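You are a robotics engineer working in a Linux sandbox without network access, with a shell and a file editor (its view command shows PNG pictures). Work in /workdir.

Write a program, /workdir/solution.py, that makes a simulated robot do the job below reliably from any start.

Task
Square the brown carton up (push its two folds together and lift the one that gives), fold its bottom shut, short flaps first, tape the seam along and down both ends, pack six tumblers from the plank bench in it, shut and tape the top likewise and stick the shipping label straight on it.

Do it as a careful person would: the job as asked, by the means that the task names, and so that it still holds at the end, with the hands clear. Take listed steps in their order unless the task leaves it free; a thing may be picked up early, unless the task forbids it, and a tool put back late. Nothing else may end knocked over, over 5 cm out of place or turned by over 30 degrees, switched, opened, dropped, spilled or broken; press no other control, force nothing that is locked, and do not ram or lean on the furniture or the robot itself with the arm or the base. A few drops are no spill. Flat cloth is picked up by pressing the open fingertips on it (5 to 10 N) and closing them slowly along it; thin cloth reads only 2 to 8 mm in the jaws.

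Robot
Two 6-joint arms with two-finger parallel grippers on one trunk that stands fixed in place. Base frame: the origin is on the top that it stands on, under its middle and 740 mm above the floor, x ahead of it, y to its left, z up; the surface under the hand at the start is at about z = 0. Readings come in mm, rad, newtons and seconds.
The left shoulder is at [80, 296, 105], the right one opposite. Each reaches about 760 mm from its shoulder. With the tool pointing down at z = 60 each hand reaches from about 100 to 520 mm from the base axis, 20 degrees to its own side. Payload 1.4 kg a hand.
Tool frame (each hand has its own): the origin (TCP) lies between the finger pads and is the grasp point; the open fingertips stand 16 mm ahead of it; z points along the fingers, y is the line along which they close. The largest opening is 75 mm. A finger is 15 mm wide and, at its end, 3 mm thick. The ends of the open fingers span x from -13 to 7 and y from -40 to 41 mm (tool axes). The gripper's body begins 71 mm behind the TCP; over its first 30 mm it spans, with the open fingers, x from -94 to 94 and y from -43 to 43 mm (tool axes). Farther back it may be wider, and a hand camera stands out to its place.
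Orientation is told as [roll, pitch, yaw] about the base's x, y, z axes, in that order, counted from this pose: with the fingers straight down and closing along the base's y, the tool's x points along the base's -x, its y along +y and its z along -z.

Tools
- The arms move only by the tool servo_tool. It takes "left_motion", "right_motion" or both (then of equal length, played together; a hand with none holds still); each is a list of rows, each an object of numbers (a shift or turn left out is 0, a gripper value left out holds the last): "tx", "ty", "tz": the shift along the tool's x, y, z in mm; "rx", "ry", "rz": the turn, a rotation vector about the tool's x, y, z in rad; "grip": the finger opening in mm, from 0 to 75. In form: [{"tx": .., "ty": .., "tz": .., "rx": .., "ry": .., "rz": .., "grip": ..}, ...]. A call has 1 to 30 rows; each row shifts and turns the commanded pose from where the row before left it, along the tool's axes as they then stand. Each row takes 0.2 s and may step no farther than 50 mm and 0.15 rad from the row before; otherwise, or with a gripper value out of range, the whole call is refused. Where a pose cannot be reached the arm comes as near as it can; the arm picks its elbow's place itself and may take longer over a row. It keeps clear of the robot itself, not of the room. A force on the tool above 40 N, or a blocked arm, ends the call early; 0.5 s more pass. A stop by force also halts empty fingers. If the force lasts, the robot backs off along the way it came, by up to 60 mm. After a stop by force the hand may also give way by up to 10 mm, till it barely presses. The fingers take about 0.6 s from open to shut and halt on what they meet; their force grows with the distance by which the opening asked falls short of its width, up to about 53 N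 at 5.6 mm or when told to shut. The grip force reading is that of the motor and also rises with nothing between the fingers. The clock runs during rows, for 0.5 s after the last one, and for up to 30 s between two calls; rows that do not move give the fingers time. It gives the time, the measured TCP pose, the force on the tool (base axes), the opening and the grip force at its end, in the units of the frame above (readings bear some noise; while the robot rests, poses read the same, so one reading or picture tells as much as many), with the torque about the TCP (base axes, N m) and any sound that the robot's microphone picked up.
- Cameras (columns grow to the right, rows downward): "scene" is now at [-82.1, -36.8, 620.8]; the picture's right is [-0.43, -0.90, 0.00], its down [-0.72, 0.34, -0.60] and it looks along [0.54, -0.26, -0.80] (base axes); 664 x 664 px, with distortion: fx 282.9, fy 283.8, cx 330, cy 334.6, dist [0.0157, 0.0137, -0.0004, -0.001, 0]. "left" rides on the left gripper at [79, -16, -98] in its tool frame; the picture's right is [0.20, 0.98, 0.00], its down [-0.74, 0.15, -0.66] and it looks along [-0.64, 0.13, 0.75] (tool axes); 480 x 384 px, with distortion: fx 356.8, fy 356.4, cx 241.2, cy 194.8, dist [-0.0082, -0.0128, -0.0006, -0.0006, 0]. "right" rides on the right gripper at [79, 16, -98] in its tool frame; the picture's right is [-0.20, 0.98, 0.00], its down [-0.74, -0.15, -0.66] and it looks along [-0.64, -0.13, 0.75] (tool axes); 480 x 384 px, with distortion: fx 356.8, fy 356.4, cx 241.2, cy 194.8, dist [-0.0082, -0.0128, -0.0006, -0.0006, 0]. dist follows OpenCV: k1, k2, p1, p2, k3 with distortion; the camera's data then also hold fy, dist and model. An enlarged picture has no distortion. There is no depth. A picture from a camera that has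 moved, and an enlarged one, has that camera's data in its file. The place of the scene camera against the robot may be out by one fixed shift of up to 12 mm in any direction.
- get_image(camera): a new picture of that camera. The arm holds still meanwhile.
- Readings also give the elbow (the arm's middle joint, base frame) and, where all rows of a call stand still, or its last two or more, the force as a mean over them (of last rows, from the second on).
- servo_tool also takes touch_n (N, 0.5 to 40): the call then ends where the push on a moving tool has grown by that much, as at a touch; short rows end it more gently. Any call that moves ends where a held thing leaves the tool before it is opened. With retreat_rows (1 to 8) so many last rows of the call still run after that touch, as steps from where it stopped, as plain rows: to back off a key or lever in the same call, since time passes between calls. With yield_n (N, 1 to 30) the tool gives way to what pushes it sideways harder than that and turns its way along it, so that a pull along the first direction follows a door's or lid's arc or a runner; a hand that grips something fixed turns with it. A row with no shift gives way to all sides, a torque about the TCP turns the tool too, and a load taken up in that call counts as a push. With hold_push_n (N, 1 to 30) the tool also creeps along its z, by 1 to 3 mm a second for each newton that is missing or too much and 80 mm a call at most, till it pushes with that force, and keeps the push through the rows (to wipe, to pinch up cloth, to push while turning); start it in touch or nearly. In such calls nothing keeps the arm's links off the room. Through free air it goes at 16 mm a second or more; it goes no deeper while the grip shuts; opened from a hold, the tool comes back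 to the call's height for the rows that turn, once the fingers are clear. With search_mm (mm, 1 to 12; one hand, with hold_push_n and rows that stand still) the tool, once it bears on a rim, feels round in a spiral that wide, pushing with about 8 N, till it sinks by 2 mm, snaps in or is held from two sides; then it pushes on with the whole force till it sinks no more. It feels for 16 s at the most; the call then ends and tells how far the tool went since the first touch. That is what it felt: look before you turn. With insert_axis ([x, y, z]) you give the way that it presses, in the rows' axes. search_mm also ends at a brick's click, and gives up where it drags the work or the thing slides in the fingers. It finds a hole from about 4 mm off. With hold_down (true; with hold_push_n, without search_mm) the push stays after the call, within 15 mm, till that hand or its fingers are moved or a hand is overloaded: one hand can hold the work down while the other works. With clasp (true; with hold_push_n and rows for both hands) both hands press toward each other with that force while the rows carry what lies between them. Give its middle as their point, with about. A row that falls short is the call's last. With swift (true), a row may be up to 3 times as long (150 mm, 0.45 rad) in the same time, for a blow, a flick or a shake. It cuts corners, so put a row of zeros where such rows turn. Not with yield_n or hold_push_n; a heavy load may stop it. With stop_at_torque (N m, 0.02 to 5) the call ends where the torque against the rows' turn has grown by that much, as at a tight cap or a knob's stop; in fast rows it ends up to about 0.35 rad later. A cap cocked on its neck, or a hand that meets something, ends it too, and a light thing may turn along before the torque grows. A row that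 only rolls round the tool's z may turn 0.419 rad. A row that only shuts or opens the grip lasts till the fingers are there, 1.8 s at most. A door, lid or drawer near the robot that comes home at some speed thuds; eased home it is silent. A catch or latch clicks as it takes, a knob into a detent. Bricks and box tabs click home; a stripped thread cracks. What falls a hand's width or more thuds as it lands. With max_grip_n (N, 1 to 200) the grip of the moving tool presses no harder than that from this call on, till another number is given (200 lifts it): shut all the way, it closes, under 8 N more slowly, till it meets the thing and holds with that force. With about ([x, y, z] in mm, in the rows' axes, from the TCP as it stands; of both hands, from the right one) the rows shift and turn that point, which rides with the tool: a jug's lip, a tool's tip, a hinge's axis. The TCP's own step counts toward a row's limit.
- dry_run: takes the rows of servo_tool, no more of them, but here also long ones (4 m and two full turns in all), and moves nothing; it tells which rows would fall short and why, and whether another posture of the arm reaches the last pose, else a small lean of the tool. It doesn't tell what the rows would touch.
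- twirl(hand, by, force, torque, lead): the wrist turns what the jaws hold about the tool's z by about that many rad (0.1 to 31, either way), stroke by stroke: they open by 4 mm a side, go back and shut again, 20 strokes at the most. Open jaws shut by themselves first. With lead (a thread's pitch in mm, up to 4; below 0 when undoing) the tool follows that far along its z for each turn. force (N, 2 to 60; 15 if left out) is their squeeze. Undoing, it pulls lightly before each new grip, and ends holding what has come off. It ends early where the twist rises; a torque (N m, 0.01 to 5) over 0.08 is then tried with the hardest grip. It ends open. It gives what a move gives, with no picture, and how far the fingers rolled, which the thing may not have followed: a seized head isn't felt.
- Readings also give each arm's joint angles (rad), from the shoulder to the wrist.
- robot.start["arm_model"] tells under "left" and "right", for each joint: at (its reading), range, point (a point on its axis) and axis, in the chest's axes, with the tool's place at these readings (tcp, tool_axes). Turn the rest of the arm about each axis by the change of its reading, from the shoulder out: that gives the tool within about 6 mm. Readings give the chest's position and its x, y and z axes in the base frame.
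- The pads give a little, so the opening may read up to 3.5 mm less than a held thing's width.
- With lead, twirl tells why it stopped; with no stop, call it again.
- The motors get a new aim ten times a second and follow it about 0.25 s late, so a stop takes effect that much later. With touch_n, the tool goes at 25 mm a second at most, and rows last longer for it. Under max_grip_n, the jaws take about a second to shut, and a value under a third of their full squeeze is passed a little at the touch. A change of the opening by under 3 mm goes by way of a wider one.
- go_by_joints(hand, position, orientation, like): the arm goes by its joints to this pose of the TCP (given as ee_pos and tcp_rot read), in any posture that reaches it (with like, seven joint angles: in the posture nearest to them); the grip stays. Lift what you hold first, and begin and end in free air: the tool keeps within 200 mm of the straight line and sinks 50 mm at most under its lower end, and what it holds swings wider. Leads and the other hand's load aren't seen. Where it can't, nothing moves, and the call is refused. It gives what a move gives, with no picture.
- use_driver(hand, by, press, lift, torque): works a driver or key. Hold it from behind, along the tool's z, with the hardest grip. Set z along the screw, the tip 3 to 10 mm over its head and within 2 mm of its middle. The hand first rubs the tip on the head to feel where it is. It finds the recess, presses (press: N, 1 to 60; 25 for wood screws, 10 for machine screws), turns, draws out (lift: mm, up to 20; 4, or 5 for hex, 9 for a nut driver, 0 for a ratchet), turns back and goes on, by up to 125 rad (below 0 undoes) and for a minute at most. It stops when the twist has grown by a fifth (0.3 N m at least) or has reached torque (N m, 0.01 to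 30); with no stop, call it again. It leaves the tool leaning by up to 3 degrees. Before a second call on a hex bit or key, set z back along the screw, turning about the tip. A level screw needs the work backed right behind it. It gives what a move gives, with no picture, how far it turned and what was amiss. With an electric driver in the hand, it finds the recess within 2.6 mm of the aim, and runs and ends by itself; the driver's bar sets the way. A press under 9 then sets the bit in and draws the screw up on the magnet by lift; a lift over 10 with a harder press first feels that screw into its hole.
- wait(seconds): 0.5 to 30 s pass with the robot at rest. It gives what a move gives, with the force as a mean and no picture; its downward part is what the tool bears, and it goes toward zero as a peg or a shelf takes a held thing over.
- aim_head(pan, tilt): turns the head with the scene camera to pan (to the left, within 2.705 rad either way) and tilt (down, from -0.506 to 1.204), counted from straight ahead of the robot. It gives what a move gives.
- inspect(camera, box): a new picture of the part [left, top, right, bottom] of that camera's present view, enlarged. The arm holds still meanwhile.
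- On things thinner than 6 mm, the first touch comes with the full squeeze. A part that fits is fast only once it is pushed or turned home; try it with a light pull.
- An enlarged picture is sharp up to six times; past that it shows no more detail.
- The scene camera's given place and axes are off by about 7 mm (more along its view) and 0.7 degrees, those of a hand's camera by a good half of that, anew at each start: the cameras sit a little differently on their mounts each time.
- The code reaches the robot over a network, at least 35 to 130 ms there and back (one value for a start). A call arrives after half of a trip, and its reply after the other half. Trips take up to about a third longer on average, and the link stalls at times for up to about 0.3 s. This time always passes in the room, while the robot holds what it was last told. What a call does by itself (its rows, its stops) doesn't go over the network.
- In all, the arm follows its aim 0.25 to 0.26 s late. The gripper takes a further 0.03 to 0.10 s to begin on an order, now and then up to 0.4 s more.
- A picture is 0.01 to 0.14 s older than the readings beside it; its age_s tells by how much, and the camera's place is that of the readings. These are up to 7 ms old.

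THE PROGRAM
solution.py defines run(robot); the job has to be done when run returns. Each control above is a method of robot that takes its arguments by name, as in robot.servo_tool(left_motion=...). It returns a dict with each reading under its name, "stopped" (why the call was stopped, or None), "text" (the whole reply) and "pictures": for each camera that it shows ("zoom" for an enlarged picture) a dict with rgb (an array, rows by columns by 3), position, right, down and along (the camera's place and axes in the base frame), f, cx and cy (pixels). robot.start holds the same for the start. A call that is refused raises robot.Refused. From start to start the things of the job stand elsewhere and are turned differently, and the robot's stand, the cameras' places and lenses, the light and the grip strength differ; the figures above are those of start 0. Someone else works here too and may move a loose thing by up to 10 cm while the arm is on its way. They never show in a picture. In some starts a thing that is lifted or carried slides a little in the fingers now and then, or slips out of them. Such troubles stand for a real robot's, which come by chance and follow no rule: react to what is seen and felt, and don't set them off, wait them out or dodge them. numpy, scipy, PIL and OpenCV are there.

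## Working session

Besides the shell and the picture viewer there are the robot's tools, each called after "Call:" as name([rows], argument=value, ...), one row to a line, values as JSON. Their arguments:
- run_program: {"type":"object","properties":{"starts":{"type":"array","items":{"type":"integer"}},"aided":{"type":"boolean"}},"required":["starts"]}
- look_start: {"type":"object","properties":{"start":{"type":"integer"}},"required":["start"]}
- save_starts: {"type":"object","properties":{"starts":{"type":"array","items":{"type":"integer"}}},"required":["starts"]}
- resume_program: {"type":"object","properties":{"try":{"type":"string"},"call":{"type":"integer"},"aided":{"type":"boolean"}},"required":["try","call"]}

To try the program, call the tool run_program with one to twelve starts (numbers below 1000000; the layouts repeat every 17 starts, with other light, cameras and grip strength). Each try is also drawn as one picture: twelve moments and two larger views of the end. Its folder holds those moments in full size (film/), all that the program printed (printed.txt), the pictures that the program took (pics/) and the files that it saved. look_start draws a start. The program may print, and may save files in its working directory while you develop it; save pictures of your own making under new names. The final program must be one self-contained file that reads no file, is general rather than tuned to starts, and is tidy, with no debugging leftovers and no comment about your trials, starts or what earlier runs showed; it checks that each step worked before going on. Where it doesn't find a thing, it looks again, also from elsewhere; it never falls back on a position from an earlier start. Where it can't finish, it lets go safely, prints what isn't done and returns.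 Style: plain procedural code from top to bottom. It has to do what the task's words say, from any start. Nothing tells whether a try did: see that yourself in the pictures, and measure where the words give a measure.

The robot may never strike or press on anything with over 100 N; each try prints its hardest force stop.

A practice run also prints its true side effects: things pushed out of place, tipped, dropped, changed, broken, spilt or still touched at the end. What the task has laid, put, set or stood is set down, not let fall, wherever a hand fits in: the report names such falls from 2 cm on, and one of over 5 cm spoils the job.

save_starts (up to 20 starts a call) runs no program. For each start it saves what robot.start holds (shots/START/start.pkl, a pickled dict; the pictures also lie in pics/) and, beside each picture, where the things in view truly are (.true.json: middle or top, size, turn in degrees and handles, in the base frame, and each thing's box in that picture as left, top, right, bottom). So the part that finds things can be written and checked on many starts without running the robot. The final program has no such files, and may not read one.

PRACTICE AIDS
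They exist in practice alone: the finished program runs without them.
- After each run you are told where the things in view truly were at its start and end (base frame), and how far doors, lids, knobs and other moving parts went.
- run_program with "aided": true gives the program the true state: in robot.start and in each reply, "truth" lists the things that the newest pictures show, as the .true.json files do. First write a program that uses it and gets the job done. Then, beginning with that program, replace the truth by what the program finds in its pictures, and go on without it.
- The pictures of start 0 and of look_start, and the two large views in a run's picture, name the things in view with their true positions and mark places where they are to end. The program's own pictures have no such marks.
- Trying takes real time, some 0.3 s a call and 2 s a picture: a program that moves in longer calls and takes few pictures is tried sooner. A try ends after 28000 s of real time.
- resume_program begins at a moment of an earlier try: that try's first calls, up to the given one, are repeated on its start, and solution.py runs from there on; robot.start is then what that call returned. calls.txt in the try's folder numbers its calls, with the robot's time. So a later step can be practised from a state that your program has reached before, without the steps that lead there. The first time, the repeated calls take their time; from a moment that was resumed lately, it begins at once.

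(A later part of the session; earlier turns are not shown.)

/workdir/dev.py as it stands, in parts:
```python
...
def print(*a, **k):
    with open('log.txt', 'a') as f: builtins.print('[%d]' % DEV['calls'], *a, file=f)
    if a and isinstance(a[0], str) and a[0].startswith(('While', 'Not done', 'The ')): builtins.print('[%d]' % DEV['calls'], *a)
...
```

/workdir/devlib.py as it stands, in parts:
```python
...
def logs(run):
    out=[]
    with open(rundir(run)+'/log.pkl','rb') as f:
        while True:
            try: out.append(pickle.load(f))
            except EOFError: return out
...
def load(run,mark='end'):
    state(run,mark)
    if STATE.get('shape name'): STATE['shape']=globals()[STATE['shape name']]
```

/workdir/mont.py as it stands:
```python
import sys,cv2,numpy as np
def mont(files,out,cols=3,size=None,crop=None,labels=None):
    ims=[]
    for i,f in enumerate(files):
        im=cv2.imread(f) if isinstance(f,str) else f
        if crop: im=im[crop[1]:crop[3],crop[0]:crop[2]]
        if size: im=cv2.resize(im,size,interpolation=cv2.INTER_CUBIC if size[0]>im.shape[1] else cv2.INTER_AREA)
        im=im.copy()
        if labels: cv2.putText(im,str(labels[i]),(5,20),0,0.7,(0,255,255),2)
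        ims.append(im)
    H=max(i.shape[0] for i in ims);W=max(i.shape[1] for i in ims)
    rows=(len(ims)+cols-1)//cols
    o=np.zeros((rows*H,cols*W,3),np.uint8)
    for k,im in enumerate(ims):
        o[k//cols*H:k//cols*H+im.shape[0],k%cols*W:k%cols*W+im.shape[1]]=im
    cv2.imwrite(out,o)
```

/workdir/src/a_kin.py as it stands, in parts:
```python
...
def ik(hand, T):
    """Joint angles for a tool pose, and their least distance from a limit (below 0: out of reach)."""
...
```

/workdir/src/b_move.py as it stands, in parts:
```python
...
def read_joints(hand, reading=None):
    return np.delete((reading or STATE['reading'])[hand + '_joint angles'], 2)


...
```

Call:
run_program(starts=[61,48,47,49,50,39,36,43], aided=true)

```text
start 61: the program ran to its end; ended at 1094 s after 639 calls; force stops 0; side effects: none; picture: runs/096_start61/film.png
truly, at the start (base frame, mm): tumbler middle [333.0, 63.0, 29.0], turned -112.0 degrees; brown carton inside top [109.0, -148.0, 74.0], turned -82.0 degrees; tumbler middle [193.0, 18.0, 29.0], turned -90.0 degrees; tumbler middle [302.0, -44.0, 29.0], turned -83.0 degrees; tumbler middle [275.0, 144.0, 29.0], turned -120.0 degrees; tumbler middle [163.0, 197.0, 29.0], turned -97.0 degrees; tumbler middle [152.0, 91.0, 29.0], turned -106.0 degrees; shipping label middle [297.0, -167.0, 75.0], turned -84.0 degrees; label feeder middle [330.0, -163.0, 38.0], turned -84.0 degrees; brown carton back top flap middle [248.0, -269.0, 11.0], turned to 0.0 degrees (shut 90.0, open 0.0); carton leaflet middle [616.0, -335.0, 133.0], turned -90.0 degrees; brown carton back wall middle [168.0, -280.0, 11.0], turned to 178.0 degrees (shut 90.0, open 0.0); brown carton front top flap middle [228.0, -130.0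, 2.0], turned to 0.0 degrees (shut 90.0, open 0.0); red tape gun middle [219.0, -500.0, 29.0], turned -8.0 degrees; brown carton left top flap middle [220.0, -101.0, 8.0], turned to 0.0 degrees (shut 90.0, open 0.0); brown carton back bottom flap middle [87.0, -292.0, 11.0], turned to 0.0 degrees (shut 90.0, open 0.0)
truly, at the end (base frame, mm): brown carton middle [164.0, 33.0, 47.0], turned 6.0 degrees; tumbler middle [171.0, -75.0, 33.0], turned -15.0 degrees; shipping label middle [177.0, -61.0, 95.0], turned -80.0 degrees; brown carton back top flap middle [182.0, -74.0, 93.0], turned to 90.2 degrees (shut 90.0, open 0.0); brown carton right top flap middle [241.0, -33.0, 89.0], turned to 89.9 degrees (shut 90.0, open 0.0)
truly, parts that move: brown carton back top flap turns from 90 (shut) to 0 (open) degrees: 0 at the start, -0.3 to 90.3 on the way, 90.2 at the end; brown carton back wall turns from 90 (shut) to 0 (open) degrees: 178 at the start, 45 to 178 on the way, 92.8 at the end; brown carton front top flap turns from 90 (shut) to 0 (open) degrees: 0 at the start, 0 to 90.3 on the way, 90.2 at the end; brown carton left top flap turns from 90 (shut) to 0 (open) degrees: 0 at the start, -2.3 to 113.1 on the way, 89.9 at the end; brown carton back bottom flap turns from 90 (shut) to 0 (open) degrees: 0 at the start, -0.1 to 90.3 on the way, 90 at the end; brown carton left wall turns from 90 (shut) to 0 (open) degrees: 2 at the start, 2 to 135 on the way, 87.2 at the end; brown carton left bottom flap turns from 90 (shut) to 0 (open) degrees: 0 at the start, 0 to 151.8 on the way, 89.7 at the end; brown carton front bottom flap turns from 90 (shut) to 0 (open) degrees: 0 at the start, 0 to 90.4 on the way, 90 at the end
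[87] While making room: a tumbler is not where it was
calls 639 clock 1094 real 1361

start 48: the program ran to its end; ended at 1082 s after 616 calls; force stops 0; side effects: none; picture: runs/096_start48/film.png
truly, at the start (base frame, mm): tumbler middle [296.0, -146.0, 29.0], turned -45.0 degrees; tumbler middle [239.0, -89.0, 29.0], turned -45.0 degrees; tumbler middle [354.0, -204.0, 29.0], turned -45.0 degrees; tumbler middle [296.0, -261.0, 29.0], turned -45.0 degrees; tumbler middle [239.0, -204.0, 29.0], turned -45.0 degrees; tumbler middle [182.0, -146.0, 29.0], turned -45.0 degrees; shipping label middle [469.0, -267.0, 75.0], turned -45.0 degrees; label feeder middle [492.0, -243.0, 38.0], turned -45.0 degrees; brown carton left top flap middle [376.0, -387.0, 8.0], turned to 0.0 degrees (shut 90.0, open 0.0); brown carton front top flap middle [400.0, -406.0, 2.0], turned to 0.0 degrees (shut 90.0, open 0.0); brown carton left wall middle [322.0, -442.0, 8.0], turned to 2.0 degrees (shut 90.0, open 0.0); brown carton back top flap middle [499.0, -505.0, 11.0], turned to 0.0 degrees (shut 90.0, open 0.0); brown carton left bottom flap middle [267.0, -497.0, 8.0], turned to 0.0 degrees (shut 90.0, open 0.0); brown carton front bottom flap middle [285.0, -521.0, 2.0], turned to 0.0 degrees (shut 90.0, open 0.0); brown carton back wall middle [442.0, -562.0, 11.0], turned to 178.0 degrees (shut 90.0, open 0.0); brown carton back bottom flap middle [384.0, -620.0, 11.0], turned to 0.0 degrees (shut 90.0, open 0.0)
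truly, at the end (base frame, mm): brown carton middle [175.0, 34.0, 47.0], turned 10.0 degrees; tumbler middle [182.0, -4.0, 33.0], turned 53.0 degrees; shipping label middle [181.0, -10.0, 95.0], turned 99.0 degrees; brown carton back top flap middle [197.0, -72.0, 93.0], turned to 89.8 degrees (shut 90.0, open 0.0)
truly, parts that move: brown carton left top flap turns from 90 (shut) to 0 (open) degrees: 0 at the start, -0.9 to 109.9 on the way, 89.9 at the end; brown carton front top flap turns from 90 (shut) to 0 (open) degrees: 0 at the start, 0 to 90.3 on the way, 90.2 at the end; brown carton left wall turns from 90 (shut) to 0 (open) degrees: 2 at the start, 2 to 135 on the way, 88.3 at the end; brown carton back top flap turns from 90 (shut) to 0 (open) degrees: 0 at the start, 0 to 90.3 on the way, 89.8 at the end; brown carton left bottom flap turns from 90 (shut) to 0 (open) degrees: 0 at the start, 0 to 152.4 on the way, 89.7 at the end; brown carton front bottom flap turns from 90 (shut) to 0 (open) degrees: 0 at the start, -0.1 to 90.4 on the way, 90 at the end; brown carton back wall turns from 90 (shut) to 0 (open) degrees: 178 at the start, 45 to 178 on the way, 91.7 at the end; brown carton back bottom flap turns from 90 (shut) to 0 (open) degrees: 0 at the start, -0.2 to 90.3 on the way, 90 at the end
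[94] While making room: a tumbler is not where it was
calls 616 clock 1082 real 1308

start 47: the program ran to its end; ended at 1132 s after 633 calls; force stops 0; side effects: none; picture: runs/096_start47/film.png
truly, at the start (base frame, mm): brown carton middle [343.0, -463.0, 2.0], turned -45.0 degrees; tumbler middle [239.0, -89.0, 29.0], turned -45.0 degrees; tumbler middle [296.0, -261.0, 29.0], turned -45.0 degrees; tumbler middle [296.0, -146.0, 29.0], turned -45.0 degrees; tumbler middle [239.0, -204.0, 29.0], turned -45.0 degrees; tumbler middle [354.0, -204.0, 29.0], turned -45.0 degrees; tumbler middle [182.0, -146.0, 29.0], turned -45.0 degrees; shipping label middle [469.0, -267.0, 75.0], turned -45.0 degrees; label feeder middle [492.0, -243.0, 38.0], turned -45.0 degrees; brown carton left top flap middle [376.0, -387.0, 8.0], turned to 0.0 degrees (shut 90.0, open 0.0); brown carton front top flap middle [400.0, -406.0, 2.0], turned to 0.0 degrees (shut 90.0, open 0.0); brown carton left wall middle [322.0, -442.0, 8.0], turned to 2.0 degrees (shut 90.0, open 0.0); brown carton back top flap middle [499.0, -505.0, 11.0], turned to 0.0 degrees (shut 90.0, open 0.0); brown carton left bottom flap middle [267.0, -497.0, 8.0], turned to 0.0 degrees (shut 90.0, open 0.0); brown carton front bottom flap middle [285.0, -521.0, 2.0], turned to 0.0 degrees (shut 90.0, open 0.0); brown carton back bottom flap middle [384.0, -620.0, 11.0], turned to 0.0 degrees (shut 90.0, open 0.0)
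truly, at the end (base frame, mm): brown carton middle [178.0, 29.0, 47.0], turned 9.0 degrees; tumbler middle [183.0, -4.0, 33.0], turned -45.0 degrees; shipping label middle [181.0, -18.0, 96.0], turned 98.0 degrees; brown carton back top flap middle [198.0, -77.0, 93.0], turned to 89.6 degrees (shut 90.0, open 0.0)
truly, parts that move: brown carton left top flap turns from 90 (shut) to 0 (open) degrees: 0 at the start, -1.4 to 113.8 on the way, 89.7 at the end; brown carton front top flap turns from 90 (shut) to 0 (open) degrees: 0 at the start, 0 to 90.3 on the way, 90 at the end; brown carton left wall turns from 90 (shut) to 0 (open) degrees: 2 at the start, 2 to 135 on the way, 88.6 at the end; brown carton back top flap turns from 90 (shut) to 0 (open) degrees: 0 at the start, 0 to 90.3 on the way, 89.6 at the end; brown carton left bottom flap turns from 90 (shut) to 0 (open) degrees: 0 at the start, 0 to 153.4 on the way, 89.7 at the end; brown carton front bottom flap turns from 90 (shut) to 0 (open) degrees: 0 at the start, 0 to 90.4 on the way, 90 at the end; brown carton back bottom flap turns from 90 (shut) to 0 (open) degrees: 0 at the start, -0.5 to 90.3 on the way, 90 at the end; brown carton back wall turns from 90 (shut) to 0 (open) degrees: 178 at the start, 45 to 178 on the way, 91.4 at the end
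[74] While making room: a tumbler is not where it was
calls 633 clock 1132 real 1342

start 49: the program ran to its end; ended at 1171 s after 692 calls; force stops 0; side effects: none; picture: runs/096_start49/film.png
truly, at the start (base frame, mm): brown carton middle [343.0, -463.0, 2.0], turned -45.0 degrees; tumbler middle [296.0, -261.0, 29.0], turned -45.0 degrees; tumbler middle [182.0, -146.0, 29.0], turned -45.0 degrees; tumbler middle [354.0, -204.0, 29.0], turned -45.0 degrees; tumbler middle [239.0, -89.0, 29.0], turned -45.0 degrees; tumbler middle [239.0, -204.0, 29.0], turned -45.0 degrees; tumbler middle [296.0, -146.0, 29.0], turned -45.0 degrees; shipping label middle [469.0, -267.0, 75.0], turned -45.0 degrees; label feeder middle [492.0, -243.0, 38.0], turned -45.0 degrees; brown carton left top flap middle [376.0, -387.0, 8.0], turned to 0.0 degrees (shut 90.0, open 0.0); brown carton front top flap middle [400.0, -406.0, 2.0], turned to 0.0 degrees (shut 90.0, open 0.0); brown carton left wall middle [322.0, -442.0, 8.0], turned to 2.0 degrees (shut 90.0, open 0.0); brown carton back top flap middle [499.0, -505.0, 11.0], turned to 0.0 degrees (shut 90.0, open 0.0); brown carton left bottom flap middle [267.0, -497.0, 8.0], turned to 0.0 degrees (shut 90.0, open 0.0); brown carton front bottom flap middle [285.0, -521.0, 2.0], turned to 0.0 degrees (shut 90.0, open 0.0); brown carton back wall middle [442.0, -562.0, 11.0], turned to 178.0 degrees (shut 90.0, open 0.0)
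truly, at the end (base frame, mm): brown carton middle [180.0, 36.0, 47.0], turned 9.0 degrees; tumbler middle [194.0, -70.0, 33.0], turned 31.0 degrees; tumbler middle [184.0, -2.0, 33.0], turned -120.0 degrees; shipping label middle [183.0, -10.0, 95.0], turned 98.0 degrees; brown carton back top flap middle [199.0, -70.0, 93.0], turned to 89.9 degrees (shut 90.0, open 0.0)
truly, parts that move: brown carton left top flap turns from 90 (shut) to 0 (open) degrees: 0 at the start, -1.3 to 113.1 on the way, 89.9 at the end; brown carton front top flap turns from 90 (shut) to 0 (open) degrees: 0 at the start, 0 to 90.3 on the way, 90.2 at the end; brown carton left wall turns from 90 (shut) to 0 (open) degrees: 2 at the start, 2 to 135 on the way, 88.8 at the end; brown carton back top flap turns from 90 (shut) to 0 (open) degrees: 0 at the start, 0 to 90.3 on the way, 89.9 at the end; brown carton left bottom flap turns from 90 (shut) to 0 (open) degrees: 0 at the start, 0 to 152.7 on the way, 89.7 at the end; brown carton front bottom flap turns from 90 (shut) to 0 (open) degrees: 0 at the start, -1.4 to 90.3 on the way, 90 at the end; brown carton back wall turns from 90 (shut) to 0 (open) degrees: 178 at the start, 45 to 178 on the way, 91.2 at the end; brown carton back bottom flap turns from 90 (shut) to 0 (open) degrees: 0 at the start, -1.5 to 90.3 on the way, 90 at the end
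[117] While making room: a move ended early: stopped in row 16 (left hand): the held thing left the tool; the commanded pose is now the measured one
calls 692 clock 1171 real 1441

start 50: the program ran to its end; ended at 969 s after 557 calls; force stops 0; side effects: none; picture: runs/096_start50/film.png
truly, at the start (base frame, mm): brown carton middle [343.0, -463.0, 2.0], turned -45.0 degrees; tumbler middle [296.0, -261.0, 29.0], turned -45.0 degrees; tumbler middle [296.0, -146.0, 29.0], turned -45.0 degrees; tumbler middle [239.0, -89.0, 29.0], turned -45.0 degrees; tumbler middle [182.0, -146.0, 29.0], turned -45.0 degrees; tumbler middle [239.0, -204.0, 29.0], turned -45.0 degrees; tumbler middle [354.0, -204.0, 29.0], turned -45.0 degrees; shipping label middle [469.0, -267.0, 75.0], turned -45.0 degrees; label feeder middle [492.0, -243.0, 38.0], turned -45.0 degrees; brown carton left top flap middle [376.0, -387.0, 8.0], turned to 0.0 degrees (shut 90.0, open 0.0); brown carton front top flap middle [400.0, -406.0, 2.0], turned to 0.0 degrees (shut 90.0, open 0.0); brown carton left wall middle [322.0, -442.0, 8.0], turned to 2.0 degrees (shut 90.0, open 0.0); brown carton back top flap middle [499.0, -505.0, 11.0], turned to 0.0 degrees (shut 90.0, open 0.0); brown carton left bottom flap middle [267.0, -497.0, 8.0], turned to 0.0 degrees (shut 90.0, open 0.0); brown carton front bottom flap middle [285.0, -521.0, 2.0], turned to 0.0 degrees (shut 90.0, open 0.0); brown carton back wall middle [442.0, -562.0, 11.0], turned to 178.0 degrees (shut 90.0, open 0.0)
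truly, at the end (base frame, mm): brown carton middle [169.0, 2.0, 47.0], turned -5.0 degrees; tumbler middle [231.0, -111.0, 36.0], turned 49.0 degrees; tumbler middle [86.0, -101.0, 36.0], turned 14.0 degrees; tumbler middle [158.0, -103.0, 33.0], turned 136.0 degrees; tumbler middle [165.0, -36.0, 33.0], turned -132.0 degrees; tumbler middle [240.0, -40.0, 36.0], turned -141.0 degrees; shipping label middle [469.0, -267.0, 75.0], turned -45.0 degrees; brown carton back top flap middle [162.0, -118.0, 120.0], turned to 41.1 degrees (shut 90.0, open 0.0); brown carton right top flap middle [230.0, -76.0, 91.0], turned to 87.6 degrees (shut 90.0, open 0.0); brown carton front top flap middle [167.0, -22.0, 120.0], turned to 40.6 degrees (shut 90.0, open 0.0)
truly, parts that move: brown carton left top flap turns from 90 (shut) to 0 (open) degrees: 0 at the start, -1.5 to 110.9 on the way, 87.5 at the end; brown carton front top flap turns from 90 (shut) to 0 (open) degrees: 0 at the start, 0 to 90.3 on the way, 40.6 at the end; brown carton left wall turns from 90 (shut) to 0 (open) degrees: 2 at the start, 2 to 135 on the way, 88.3 at the end; brown carton back top flap turns from 90 (shut) to 0 (open) degrees: 0 at the start, 0 to 90.3 on the way, 41.1 at the end; brown carton left bottom flap turns from 90 (shut) to 0 (open) degrees: 0 at the start, 0 to 152.6 on the way, 89.7 at the end; brown carton front bottom flap turns from 90 (shut) to 0 (open) degrees: 0 at the start, 0 to 90.3 on the way, 90 at the end; brown carton back wall turns from 90 (shut) to 0 (open) degrees: 178 at the start, 45 to 178 on the way, 91.7 at the end; brown carton back bottom flap turns from 90 (shut) to 0 (open) degrees: 0 at the start, -3.4 to 90.3 on the way, 90 at the end
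[326] While packing the tumblers: a tumbler is not where it was
[531] While taping the top: the roller is caught
[549] While taping the top: the carton is not to be seen in the shape that it should have
[555] While taping the top: the carton is not to be seen in the shape that it should have
halted
calls 557 clock 962 real 1216

start 39: the program ran to its end; ended at 1125 s after 609 calls; force stops 0; side effects: none; picture: runs/096_start39/film.png
truly, at the start (base frame, mm): tumbler middle [296.0, -261.0, 29.0], turned -45.0 degrees; tumbler middle [182.0, -146.0, 29.0], turned -45.0 degrees; tumbler middle [354.0, -204.0, 29.0], turned -45.0 degrees; tumbler middle [239.0, -89.0, 29.0], turned -45.0 degrees; tumbler middle [239.0, -204.0, 29.0], turned -45.0 degrees; tumbler middle [515.0, -372.0, 29.0], turned 117.0 degrees; shipping label middle [469.0, -267.0, 75.0], turned -45.0 degrees; label feeder middle [492.0, -243.0, 38.0], turned -45.0 degrees; brown carton left top flap middle [376.0, -387.0, 8.0], turned to 0.0 degrees (shut 90.0, open 0.0); brown carton front top flap middle [400.0, -406.0, 2.0], turned to 0.0 degrees (shut 90.0, open 0.0); brown carton left wall middle [322.0, -442.0, 8.0], turned to 2.0 degrees (shut 90.0, open 0.0); brown carton back top flap middle [499.0, -505.0, 11.0], turned to 0.0 degrees (shut 90.0, open 0.0); brown carton left bottom flap middle [267.0, -497.0, 8.0], turned to 0.0 degrees (shut 90.0, open 0.0); brown carton front bottom flap middle [285.0, -521.0, 2.0], turned to 0.0 degrees (shut 90.0, open 0.0); brown carton back wall middle [442.0, -562.0, 11.0], turned to 178.0 degrees (shut 90.0, open 0.0); brown carton back bottom flap middle [384.0, -620.0, 11.0], turned to 0.0 degrees (shut 90.0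, open 0.0)
truly, at the end (base frame, mm): brown carton middle [175.0, 33.0, 47.0], turned 11.0 degrees; tumbler middle [196.0, -76.0, 33.0], turned -2.0 degrees; tumbler middle [182.0, -2.0, 33.0], turned -118.0 degrees; shipping label middle [182.0, -11.0, 95.0], turned 102.0 degrees; brown carton back top flap middle [200.0, -72.0, 93.0], turned to 89.7 degrees (shut 90.0, open 0.0)
truly, parts that move: brown carton left top flap turns from 90 (shut) to 0 (open) degrees: 0 at the start, -0.6 to 113.2 on the way, 89.7 at the end; brown carton front top flap turns from 90 (shut) to 0 (open) degrees: 0 at the start, 0 to 90.3 on the way, 90 at the end; brown carton left wall turns from 90 (shut) to 0 (open) degrees: 2 at the start, 2 to 135 on the way, 88.2 at the end; brown carton back top flap turns from 90 (shut) to 0 (open) degrees: 0 at the start, -0.3 to 90.3 on the way, 89.7 at the end; brown carton left bottom flap turns from 90 (shut) to 0 (open) degrees: 0 at the start, 0 to 153 on the way, 89.7 at the end; brown carton front bottom flap turns from 90 (shut) to 0 (open) degrees: 0 at the start, 0 to 90.4 on the way, 90 at the end; brown carton back wall turns from 90 (shut) to 0 (open) degrees: 178 at the start, 45 to 178 on the way, 91.8 at the end; brown carton back bottom flap turns from 90 (shut) to 0 (open) degrees: 0 at the start, -0.2 to 90.4 on the way, 90 at the end
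calls 609 clock 1125 real 1381

start 36: the program ran to its end; ended at 1135 s after 635 calls; force stops 0; side effects: none; picture: runs/096_start36/film.png
truly, at the start (base frame, mm): brown carton middle [183.0, -150.0, 2.0], turned -86.0 degrees; tumbler middle [269.0, 6.0, 29.0], turned -106.0 degrees; brown carton inside top [144.0, -153.0, 74.0], turned -86.0 degrees; tumbler middle [337.0, 95.0, 29.0], turned -98.0 degrees; tumbler middle [184.0, 84.0, 29.0], turned -82.0 degrees; tumbler middle [309.0, 208.0, 29.0], turned -109.0 degrees; tumbler middle [212.0, 179.0, 29.0], turned -66.0 degrees; tumbler middle [186.0, 9.0, 29.0], turned -96.0 degrees; shipping label middle [384.0, -43.0, 75.0], turned -92.0 degrees; brown carton back top flap middle [275.0, -283.0, 11.0], turned to 0.0 degrees (shut 90.0, open 0.0); carton leaflet middle [591.0, -367.0, 133.0], turned -81.0 degrees; brown carton back wall middle [194.0, -289.0, 11.0], turned to 178.0 degrees (shut 90.0, open 0.0); brown carton front top flap middle [264.0, -143.0, 2.0], turned to 0.0 degrees (shut 90.0, open 0.0); brown carton left top flap middle [258.0, -114.0, 8.0], turned to 0.0 degrees (shut 90.0, open 0.0); label feeder middle [417.0, -45.0, 38.0], turned -92.0 degrees; red tape gun middle [173.0, -487.0, 29.0], turned 15.0 degrees
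truly, at the end (base frame, mm): brown carton middle [176.0, 30.0, 47.0], turned 10.0 degrees; tumbler middle [181.0, -8.0, 33.0], turned 155.0 degrees; shipping label middle [193.0, -64.0, 95.0], turned -78.0 degrees; brown carton back top flap middle [199.0, -76.0, 93.0], turned to 90.2 degrees (shut 90.0, open 0.0)
truly, parts that move: brown carton back top flap turns from 90 (shut) to 0 (open) degrees: 0 at the start, 0 to 90.3 on the way, 90.2 at the end; brown carton back wall turns from 90 (shut) to 0 (open) degrees: 178 at the start, 45 to 178 on the way, 91.8 at the end; brown carton front top flap turns from 90 (shut) to 0 (open) degrees: 0 at the start, 0 to 90.3 on the way, 90.2 at the end; brown carton left top flap turns from 90 (shut) to 0 (open) degrees: 0 at the start, -1.5 to 113.6 on the way, 89.9 at the end; brown carton left wall turns from 90 (shut) to 0 (open) degrees: 2 at the start, 2 to 135 on the way, 88.2 at the end; brown carton left bottom flap turns from 90 (shut) to 0 (open) degrees: 0 at the start, 0 to 152.8 on the way, 89.7 at the end; brown carton front bottom flap turns from 90 (shut) to 0 (open) degrees: 0 at the start, 0 to 90.4 on the way, 90 at the end; brown carton back bottom flap turns from 90 (shut) to 0 (open) degrees: 0 at the start, 0 to 90.4 on the way, 90 at the end
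[64] While making room: a tumbler is not where it was
[453] While folding the short top flaps: a short top flap has not stayed down
calls 635 clock 1135 real 1400

start 43: the program ran to its end; ended at 475 s after 300 calls; force stops 1, the hardest at 40 N; side effects: none; picture: runs/096_start43/film.png
truly, at the start (base frame, mm): tumbler middle [189.0, 83.0, 29.0], turned -100.0 degrees; brown carton inside top [94.0, -78.0, 74.0], turned -91.0 degrees; tumbler middle [343.0, -130.0, 29.0], turned -110.0 degrees; tumbler middle [199.0, 161.0, 29.0], turned -60.0 degrees; tumbler middle [369.0, 267.0, 29.0], turned -89.0 degrees; tumbler middle [278.0, 168.0, 29.0], turned -63.0 degrees; tumbler middle [208.0, 301.0, 29.0], turned -79.0 degrees; shipping label middle [312.0, 22.0, 75.0], turned -81.0 degrees; carton leaflet middle [588.0, -196.0, 133.0], turned -88.0 degrees; brown carton back top flap middle [213.0, -220.0, 11.0], turned to 0.0 degrees (shut 90.0, open 0.0); red tape gun middle [194.0, -430.0, 29.0], turned 0.0 degrees; label feeder middle [344.0, 26.0, 38.0], turned -81.0 degrees; brown carton back wall middle [132.0, -219.0, 11.0], turned to 178.0 degrees (shut 90.0, open 0.0); brown carton front top flap middle [215.0, -80.0, 2.0], turned to 0.0 degrees (shut 90.0, open 0.0); brown carton left top flap middle [212.0, -50.0, 8.0], turned to 0.0 degrees (shut 90.0, open 0.0); brown carton back bottom flap middle [51.0, -218.0, 11.0], turned to 0.0 degrees (shut 90.0, open 0.0)
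truly, at the end (base frame, mm): brown carton middle [179.0, 37.0, 117.0], turned -169.0 degrees; tumbler middle [356.0, 320.0, 29.0], turned -79.0 degrees; brown carton inside top [193.0, -33.0, 156.0], turned -169.0 degrees; tumbler middle [360.0, -202.0, 29.0], turned -123.0 degrees; tumbler middle [396.0, 512.0, 29.0], turned 145.0 degrees; tumbler middle [197.0, 401.0, 29.0], turned -65.0 degrees; tumbler middle [403.0, -282.0, 29.0], turned -134.0 degrees; tumbler middle [470.0, -356.0, 29.0], turned -126.0 degrees; shipping label middle [412.0, 94.0, 75.0], turned -82.0 degrees; red tape gun middle [239.0, -481.0, 29.0], turned -9.0 degrees; brown carton back top flap middle [201.0, -104.0, 35.0], turned to 1.1 degrees (shut 90.0, open 0.0); brown carton back wall middle [201.0, -105.0, 117.0], turned to 92.8 degrees (shut 90.0, open 0.0); brown carton front bottom flap middle [185.0, 9.0, 184.0], turned to 53.2 degrees (shut 90.0, open 0.0); brown carton right top flap middle [90.0, -54.0, 39.0], turned to -0.0 degrees (shut 90.0, open 0.0); brown carton right wall middle [90.0, -54.0, 117.0], turned to 87.2 degrees (shut 90.0, open 0.0); brown carton left bottom flap middle [255.0, -19.0, 158.0], turned to 89.8 degrees (shut 90.0, open 0.0)
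truly, parts that move: brown carton back top flap turns from 90 (shut) to 0 (open) degrees: 0 at the start, 0 to 1.1 on the way, 1.1 at the end; brown carton back wall turns from 90 (shut) to 0 (open) degrees: 178 at the start, 45 to 178 on the way, 92.8 at the end; brown carton front top flap turns from 90 (shut) to 0 (open) degrees: 0 at the start, 0 to 0.1 on the way, 0.1 at the end; brown carton left top flap turns from 90 (shut) to 0 (open) degrees: 0 at the start, 0 to 0 on the way, 0 at the end; brown carton back bottom flap turns from 90 (shut) to 0 (open) degrees: 0 at the start, -2.4 to 90.3 on the way, 53.2 at the end; brown carton left wall turns from 90 (shut) to 0 (open) degrees: 2 at the start, 2 to 135 on the way, 87.2 at the end; brown carton left bottom flap turns from 90 (shut) to 0 (open) degrees: 0 at the start, 0 to 152.3 on the way, 89.8 at the end; brown carton front bottom flap turns from 90 (shut) to 0 (open) degrees: 0 at the start, 0 to 90.3 on the way, 53.2 at the end
[97] While making room: a move ended early: stopped in row 12 (left hand): the held thing left the tool; the commanded pose is now the measured one
[283] While taping the bottom: the tape gun is not in the hand as it should be
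[298] While taping the bottom: a move ended early: stopped in row 1 (right hand): the force on the tool passed its limit at 40 N (the readings are from after the stop); the commanded pose is now the measured one
halted
calls 300 clock 475 real 619
```

```bash
cd /workdir; grep -l TROUBLE /tmp/mc/*.txt | xargs grep -H TROUBLE | cut -c1-200; ls /tmp/mc | wc -l; awk -F'[][]' '$2>=500' runs/096_start50/log.txt | cut -c1-230; echo; awk -F'[][]' '$2>=255' runs/096_start43/log.txt | cut -c1-230
```

```text
72
[500]        C=([178,34,47.0],9,90) Fb=90 Ft=52 I=([189,-37,8.0],9,None) K=92 Kt=53 L=88 Lt=88 Rt=88
[502]    carton [190. -36.] 9.2 [0.81 0.38 0.83 2.5 ]
[502]        C=([178,34,47.0],9,90) I=([189,-37,8.0],9,None) Kt=53
[502] flap 2 53 0.97
[502] flap 3 56 0.92
[502] flaps [87, 87, 53, 56]
[502] MARK fold_top clock 874.9 real 1083 cpu 50
[504] gun [ 413.08 -543.43] 54.7 0.77 [ 450. -460.] []
[504] gun goal [ 413.08 -543.43] 54.70840762119965
[506] confirm gun 1.0 [ 3.6 -1.6  0. ] 0.2
[511] palm 14.345669551339583
[513] confirm 0.83 0.83 0
[516]    carton [190. -34.] 10.4 [0.7 0. ]
[516]        C=([178,34,47.0],9,90) Fb=90 Ft=59 K=92 Kb=90 Kt=54 L=88 Lt=88 Rb=90 Rt=88
[516] palm 25
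[519] gun along, sideways -1.2 -7.2 0.49
[520]    roll (-130, -41, 88, 0, 0) [124.  -1. -43.] [0. 1. 0.] 
[521]    roll (-116, -41, 88, 5.5, -1) [108.   2. -41.] [ 0. -0.  0.] rip
[522]    roll (-116, -25, 88, 5.5, -0.5) [108.   1. -28.] [ 0. -1.  0.] 
[523]    roll (-116, -4, 88, 5.5, -0.5) [107.   1.  -4.] [ 0. -2.  0.] rip
[524]    roll (-116, -4, 88, 1.5, 0) [106.   1.   1.] [ 0. -2.  0.] 
[525]    roll (-116, 8, 88, 1.5, -1) [98. -1.  5.] [-6. -1.  0.] 
[526]    roll (-94, 20, 88, 0, 0) [102.  -2.  16.] [-6. -0.  0.] 
[527]    roll (-94, 28, 88, 0, 0) [108.  -2.  27.] [-6.  1.  0.] 
[528]    roll (-94, 36, 88, 0, 0) [106.   2.  38.] [-6. -0.  0.] 
[529]    roll (-94, 12, 88, 0.5, 3) [97. -5.  5.] [-6.  3.  0.] 
[530]    roll (-88, 12, 88, 1, 5.3) [96. -4.  4.] [-6.  5.  0.] 
[531]    roll (-48, 12, 88, 1, 5.3) [94. -4.  4.] [-10.   8.  -8.] 
[531] While taping the top: the roller is caught
[531]  ['tape_top', 'tape_shut', 'tape_seam', 'roll_on_top']
[531] MARK trouble2 clock 924.6 real 1153 cpu 52
[533]        C=([178,34,47.0],9,90) Fb=90 Ft=62 K=92 Kb=90 Kt=57 L=88 Lt=88 Rb=90 Rt=88
[539]    HEARD snap
[548]    carton [163. -70.] -4.7 [0.61 0.64 2.5 ]
[548]        C=([169,2,47.0],-5,90) Ft=41 Kt=41 Rt=88
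[549]    carton [163. -69.] -5.2 [0.38 0.34 0.37 0.24 0.6  2.5 ]
[549]        C=([169,2,47.0],-5,90) Ft=41 Kt=41 Rt=88
[549] While taping the top: the carton is not to be seen in the shape that it should have
[549]  ['look_again', 'see_carton']
[549] MARK trouble3 clock 953.5 real 1194 cpu 59
[551]        C=([169,2,47.0],-5,90) Ft=41 Kt=41 Rt=88
[554]    carton [163. -70.] -4.8 [0.6  0.65 2.5 ]
[554]        C=([169,2,47.0],-5,90) Ft=41 Kt=41 Rt=88
[555]    carton [163. -70.] -4.8 [0.38 0.34 0.36 0.22 0.59 2.5 ]
[555]        C=([169,2,47.0],-5,90) Ft=41 Kt=41 Rt=88
[555] While taping the top: the carton is not to be seen in the shape that it should have
[555]  ['look_again', 'see_carton']
[555] MARK trouble4 clock 961.9 real 1210 cpu 66
[557]        C=([169,2,47.0],-5,90) Ft=41 Kt=41 Rt=88
[557] MARK end clock 961.9 real 1216 cpu 66

[256]    fold (np.float64(15.0),) [  1.  60. 212.] [  0. -58. 213.]
[259]    carton [189. -35.] 12.3 [ 0.79  0.47  0.86 -2.5 ]
[259]        C=([178,35,117.0],-168,90) Fb=52 I=([193,-35,156.0],-168,None) K=93 Kb=52 L=87 Lb=90 Rb=90
[259] flap 2 53 0.91
[259] flap 3 53 0.93
[259] flaps [90, 90, 53, 53]
[259] MARK fold_bottom_long_flaps clock 405.8 real 538 cpu 42
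[261] gun [ 104.17 -446.  ] 0.7 0.47 [ 194. -427.] []
[261] gun goal [ 104.17 -476.  ] 0.6799928403949911
[261] drag gun tip_drag [  6. -18.  26.] [  0. -30.   0.] [ 104. -469.] -3.0
[264]    slid -1.0 [-0. -3. -2.]
[268] gun [ 110.37 -480.65] -1.2 0.58 [ 201. -465.] []
[268] gun goal [ 110.37 -480.65] -1.246793298646889
[270] confirm gun 1.0 [-3.2  2.3  0. ] 1.2
[275] palm 25
[277] confirm 0.87 0.87 0
[280]    carton [189. -35.] 11.8 [ 0.9 -2.5]
[280]        C=([179,35,116.0],-169,90) Fb=90 I=([194,-35,156.0],-169,None) K=93 Kb=90 Lb=90 R=87 Rb=90
[280] palm 25
[283] gun along, sideways -7.2 0.2 -0.04
[283] While taping the bottom: the tape gun is not in the hand as it should be
[283]  ['tape_bottom', 'tape_shut', 'tape_seam', 'true_up_gun']
[283] MARK trouble2 clock 450.8 real 590 cpu 45
[285]        C=([179,35,116.0],-169,90) Fb=90 I=([194,-35,156.0],-169,None) K=93 Kb=90 Lb=90 R=87 Rb=90
[298]    STOP ['stopped in row 1 (right hand): the force on the tool passed its limit at 40 N (the readings are from after the stop); the commanded pose is now the me']
[298] While taping the bottom: a move ended early: stopped in row 1 (right hand): the force on the tool passed its limit at 40 N (the readings are from after the stop); the commanded pose is now the measured one
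[298]  ['withdraw', 'put_gun_down', 'let_go', 'set_grip', 'play']
[298] MARK trouble3 clock 474.6 real 617 cpu 45
[300]        C=([179,37,117.0],-169,90) Fb=53 I=([193,-33,156.0],-169,None) K=93 Kt=1 Lb=90 R=87 Rt=0
[300] MARK end clock 474.6 real 619 cpu 45
```

```bash
cd /workdir && cat sheet.py; python3 sheet.py 096_start43 270,280,283,284,285,299 3 520
```

```text
# usage: sheet.py run first last cols size
import sys,glob,cv2
from mont import mont
import os; d=f"/workdir/runs/{sys.argv[1]}"; d=d if os.path.isdir(d) else sorted(glob.glob(d+"*"))[-1]
a=sys.argv[2]; cols=int(sys.argv[3]); sz=int(sys.argv[4])
fs=sorted(glob.glob(d+'/views/*.png'),key=lambda f:int(f.split('/')[-1].split('.')[0]))
num=lambda f:int(f.split('/')[-1].split('.')[0])
if a.startswith('last'): fs=fs[-int(a[4:]):]
elif '-' in a: lo,hi=map(int,a.split('-')); fs=[f for f in fs if lo<=num(f)<=hi]
else: fs=[f for f in fs if num(f) in map(int,a.split(','))]
ims=[]
for f in fs:
    im=cv2.imread(f); k=sz/im.shape[1]; ims.append(cv2.resize(im,None,fx=k,fy=k,interpolation=cv2.INTER_AREA if k<1 else cv2.INTER_CUBIC))
mont(ims,'/workdir/v/a.png',cols,labels=[num(f) for f in fs]); print(len(fs),'pictures')
6 pictures
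```

View /workdir/v/a.png

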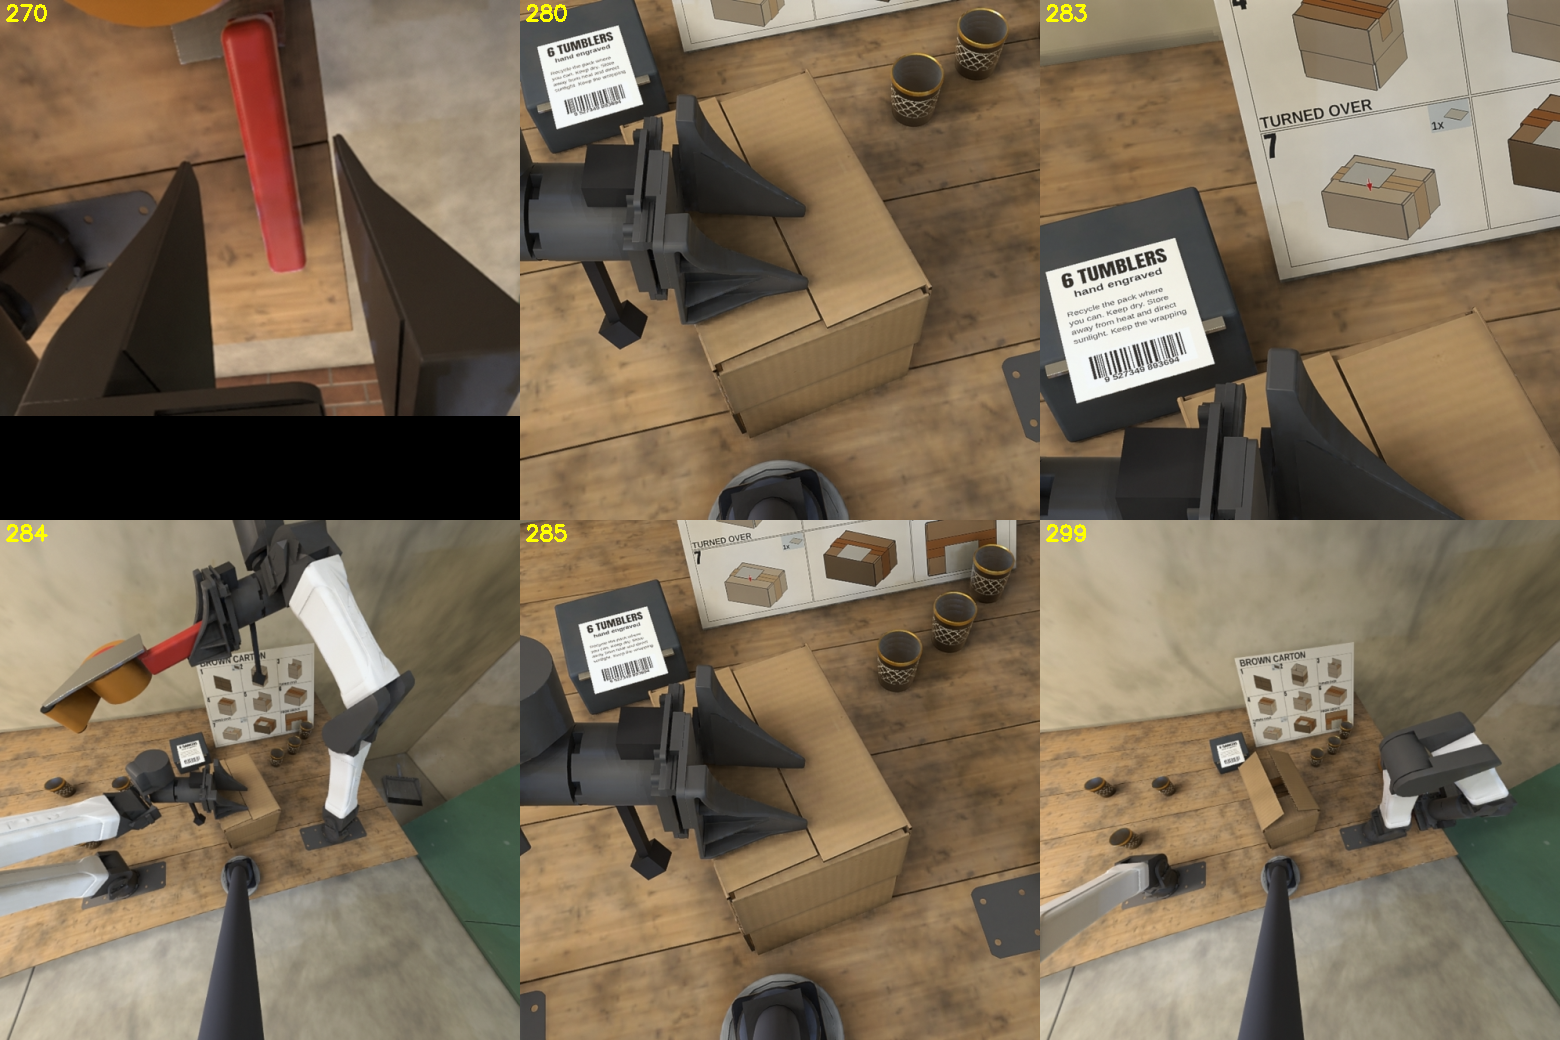

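```bash
cd /workdir && sed -n 268,302p runs/096_start43/calls.txt | cut -c1-160; cat > t.py <<'E'
from devlib import *
load('096_start43','trouble2')
for n,cmd,r in logs('096_start43'):
    if 270<=n<=299:
        print(n,'cmd q',ik('right',cmd['right'])[0].round(2),'read',read_joints('right',r).round(2),r['right_finger_gap'],np.round(r['right_force']))
        if n in (281,282,283): print(r['text'][:900])
E
python3 t.py
```

```text
268 419.7 s inspect
269 425.9 s servo_tool
270 426.0 s get_image
271 427.4 s servo_tool
272 428.8 s servo_tool
273 429.6 s servo_tool
274 430.5 s servo_tool
275 432.7 s servo_tool
276 435.9 s servo_tool
277 435.9 s inspect
278 439.8 s servo_tool
279 441.3 s servo_tool
280 441.4 s inspect
281 448.2 s servo_tool
282 450.8 s servo_tool
283 450.8 s inspect
284 450.9 s get_image
285 451.0 s inspect
286 452.4 s servo_tool
287 453.2 s go_by_joints
288 454.7 s servo_tool
289 455.6 s go_by_joints
290 459.0 s servo_tool
291 465.6 s servo_tool
292 467.5 s servo_tool
293 469.1 s servo_tool
294 470.0 s servo_tool
295 471.2 s servo_tool
296 472.7 s servo_tool
297 473.7 s servo_tool
298 474.6 s servo_tool
299 474.6 s get_image
300 474.7 s inspect
271 cmd q [-1.62 -0.33  2.39  1.05  1.42  1.5 ] read [-1.62 -0.33  2.38  1.06  1.43  1.49] 48.4 [-1. -1.  1.]
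272 cmd q [-1.62 -0.29  2.49  0.91  1.42  1.5 ] read [-1.62 -0.3   2.48  0.93  1.43  1.49] 48.4 [1. 1. 1.]
273 cmd q [-1.61 -0.28  2.5   0.9   1.42  1.5 ] read [-1.62 -0.29  2.49  0.91  1.43  1.5 ] 48.4 [-1.  1.  1.]
274 cmd q [-1.61 -0.28  2.5   0.9   1.42  1.5 ] read [-1.62 -0.29  2.49  0.9   1.42  1.5 ] 21.5 [-0. -0.  1.]
275 cmd q [-1.62 -0.36  2.12  1.34  1.37  1.5 ] read [-1.62 -0.36  2.13  1.34  1.43  1.49] 21.5 [ 1.  1. -6.]
276 cmd q [-1.62 -0.36  2.12  1.34  1.37  1.5 ] read [-1.62 -0.36  2.13  1.34  1.43  1.49] 21.5 [ 2.  0. -5.]
278 cmd q [-1.62 -0.36  2.12  1.34  1.37  1.5 ] read [-1.62 -0.36  2.13  1.34  1.43  1.49] 21.5 [ 1.  0. -4.]
279 cmd q [-1.62 -0.36  2.12  1.34  1.37  1.5 ] read [-1.62 -0.36  2.13  1.34  1.43  1.49] 21.5 [ 1. -1. -5.]
281 cmd q [ 0.12 -0.05  1.1   1.06  0.81 -0.29] read [ 0.11 -0.04  1.12  1.17  0.86 -0.28] 21.6 [-2.  0. -8.]
clock: 448.2
left_ee_pos: [162.8, -32.6, 155.9]
left_tcp_rot: [-0.267, -1.41, -1.506]
left_force: [-1.3, -2.8, 10.8]
left_torque: [-0.2, -0.11, 0.05]
left_finger_gap: 50.0
left_grip_force: 0.1
left_joint angles: [0.916, -0.363, 0.0, 2.625, -0.456, 0.724, -0.134]
left_elbow: [16.8, 359.3, 353.3]
right_ee_pos: [380.9, -164.5, 372.3]
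right_tcp_rot: [0.36, -1.036, 0.536]
right_force: [-2.2, 0.3, -8.1]
right_torque: [-0.37, 0.39, -0.05]
right_finger_gap: 21.6
right_grip_force: 53.9
right_joint angles: [0.11, -0.037, 0.0, 1.124, 1.166, 0.859, -0.281]
right_elbow: [70.2, -298.6, 370.3]
right joints allow a turn about the tool's z of: [2.443, -1.745]
chest position: [0.2, -0.0, 105.0]
chest axes: [[1.0, 0.0, 0.0], [0.0, 1.0, 0.0], [0.0, 0.0, 1.0]]
head pan, tilt: [-0.248, 1.0]
282 cmd q [ 0.46  0.26  0.77  1.02  0.3  -0.66] read [ 0.46  0.28  0.78  1.08  0.38 -0.64] 21.6 [ -5.  -1. -10.]
clock: 450.8
left_ee_pos: [162.9, -32.6, 155.9]
left_tcp_rot: [-0.269, -1.41, -1.504]
left_force: [-1.5, -2.4, 10.8]
left_torque: [-0.22, -0.16, 0.11]
left_finger_gap: 50.0
left_grip_force: 0.1
left_joint angles: [0.916, -0.363, 0.0, 2.625, -0.457, 0.724, -0.134]
left_elbow: [16.8, 359.3, 353.3]
right_ee_pos: [345.8, 3.8, 415.3]
right_tcp_rot: [-0.45, -1.347, 2.169]
right_force: [-4.7, -0.7, -9.7]
right_torque: [-0.63, -0.13, -0.12]
right_finger_gap: 21.6
right_grip_force: 54.1
right_joint angles: [0.461, 0.276, 0.0, 0.784, 1.084, 0.379, -0.637]
right_elbow: [141.3, -259.9, 360.6]
right joints allow a turn about the tool's z of: [2.793, -1.396]
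chest position: [0.2, -0.0, 105.0]
chest axes: [[1.0, 0.0, 0.0], [0.0, 1.0, 0.0], [0.0, 0.0, 1.0]]
head pan, tilt: [-0.248, 1.0]
286 cmd q [ 0.46  0.26  0.77  1.02  0.3  -0.66] read [ 0.46  0.28  0.78  1.09  0.38 -0.64] 21.6 [-3. -0. -7.]
288 cmd q [ 0.45  0.34  0.52  1.02  0.35 -0.53] read [ 0.45  0.27  0.66  0.9   0.32 -0.48] 21.6 [7. 1. 4.]
290 cmd q [ 0.45  0.34  0.52  1.02  0.35 -0.53] read [ 0.45  0.35  0.55  1.06  0.4  -0.51] 21.7 [ 3.  1. -1.]
291 cmd q [-1.27 -0.25  1.86  1.3   1.19  1.17] read [-1.27 -0.25  1.84  1.28  1.13  1.16] 21.7 [ 0. -1.  3.]
292 cmd q [-1.62 -0.36  2.12  1.34  1.37  1.5 ] read [-1.61 -0.36  2.11  1.25  1.3   1.52] 22.0 [ 1. -4.  3.]
293 cmd q [-1.62 -0.33  2.4   1.03  1.37  1.5 ] read [-1.61 -0.33  2.39  1.    1.32  1.53] 21.9 [-2. -1.  2.]
294 cmd q [-1.62 -0.31  2.45  0.96  1.37  1.5 ] read [-1.62 -0.32  2.42  0.96  1.33  1.52] 21.7 [-1. -2.  8.]
295 cmd q [-1.71 -0.33  2.55  0.9   1.37  1.4 ] read [-1.71 -0.36  2.5   0.88  1.26  1.44] 21.6 [ 2. -2. 15.]
296 cmd q [-1.78 -0.32  2.63  0.83  1.38  1.34] read [-1.77 -0.36  2.55  0.82  1.19  1.39] 22.2 [ 0. -1. 24.]
297 cmd q [-1.78 -0.32  2.63  0.84  1.43  1.34] read [-1.78 -0.36  2.55  0.82  1.19  1.38] 22.2 [ 2. -3. 21.]
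298 cmd q [-1.78 -0.32  2.63  0.84  1.43  1.34] read [-1.78 -0.35  2.61  0.82  1.3   1.37] 47.9 [ 0. -1.  0.]
```

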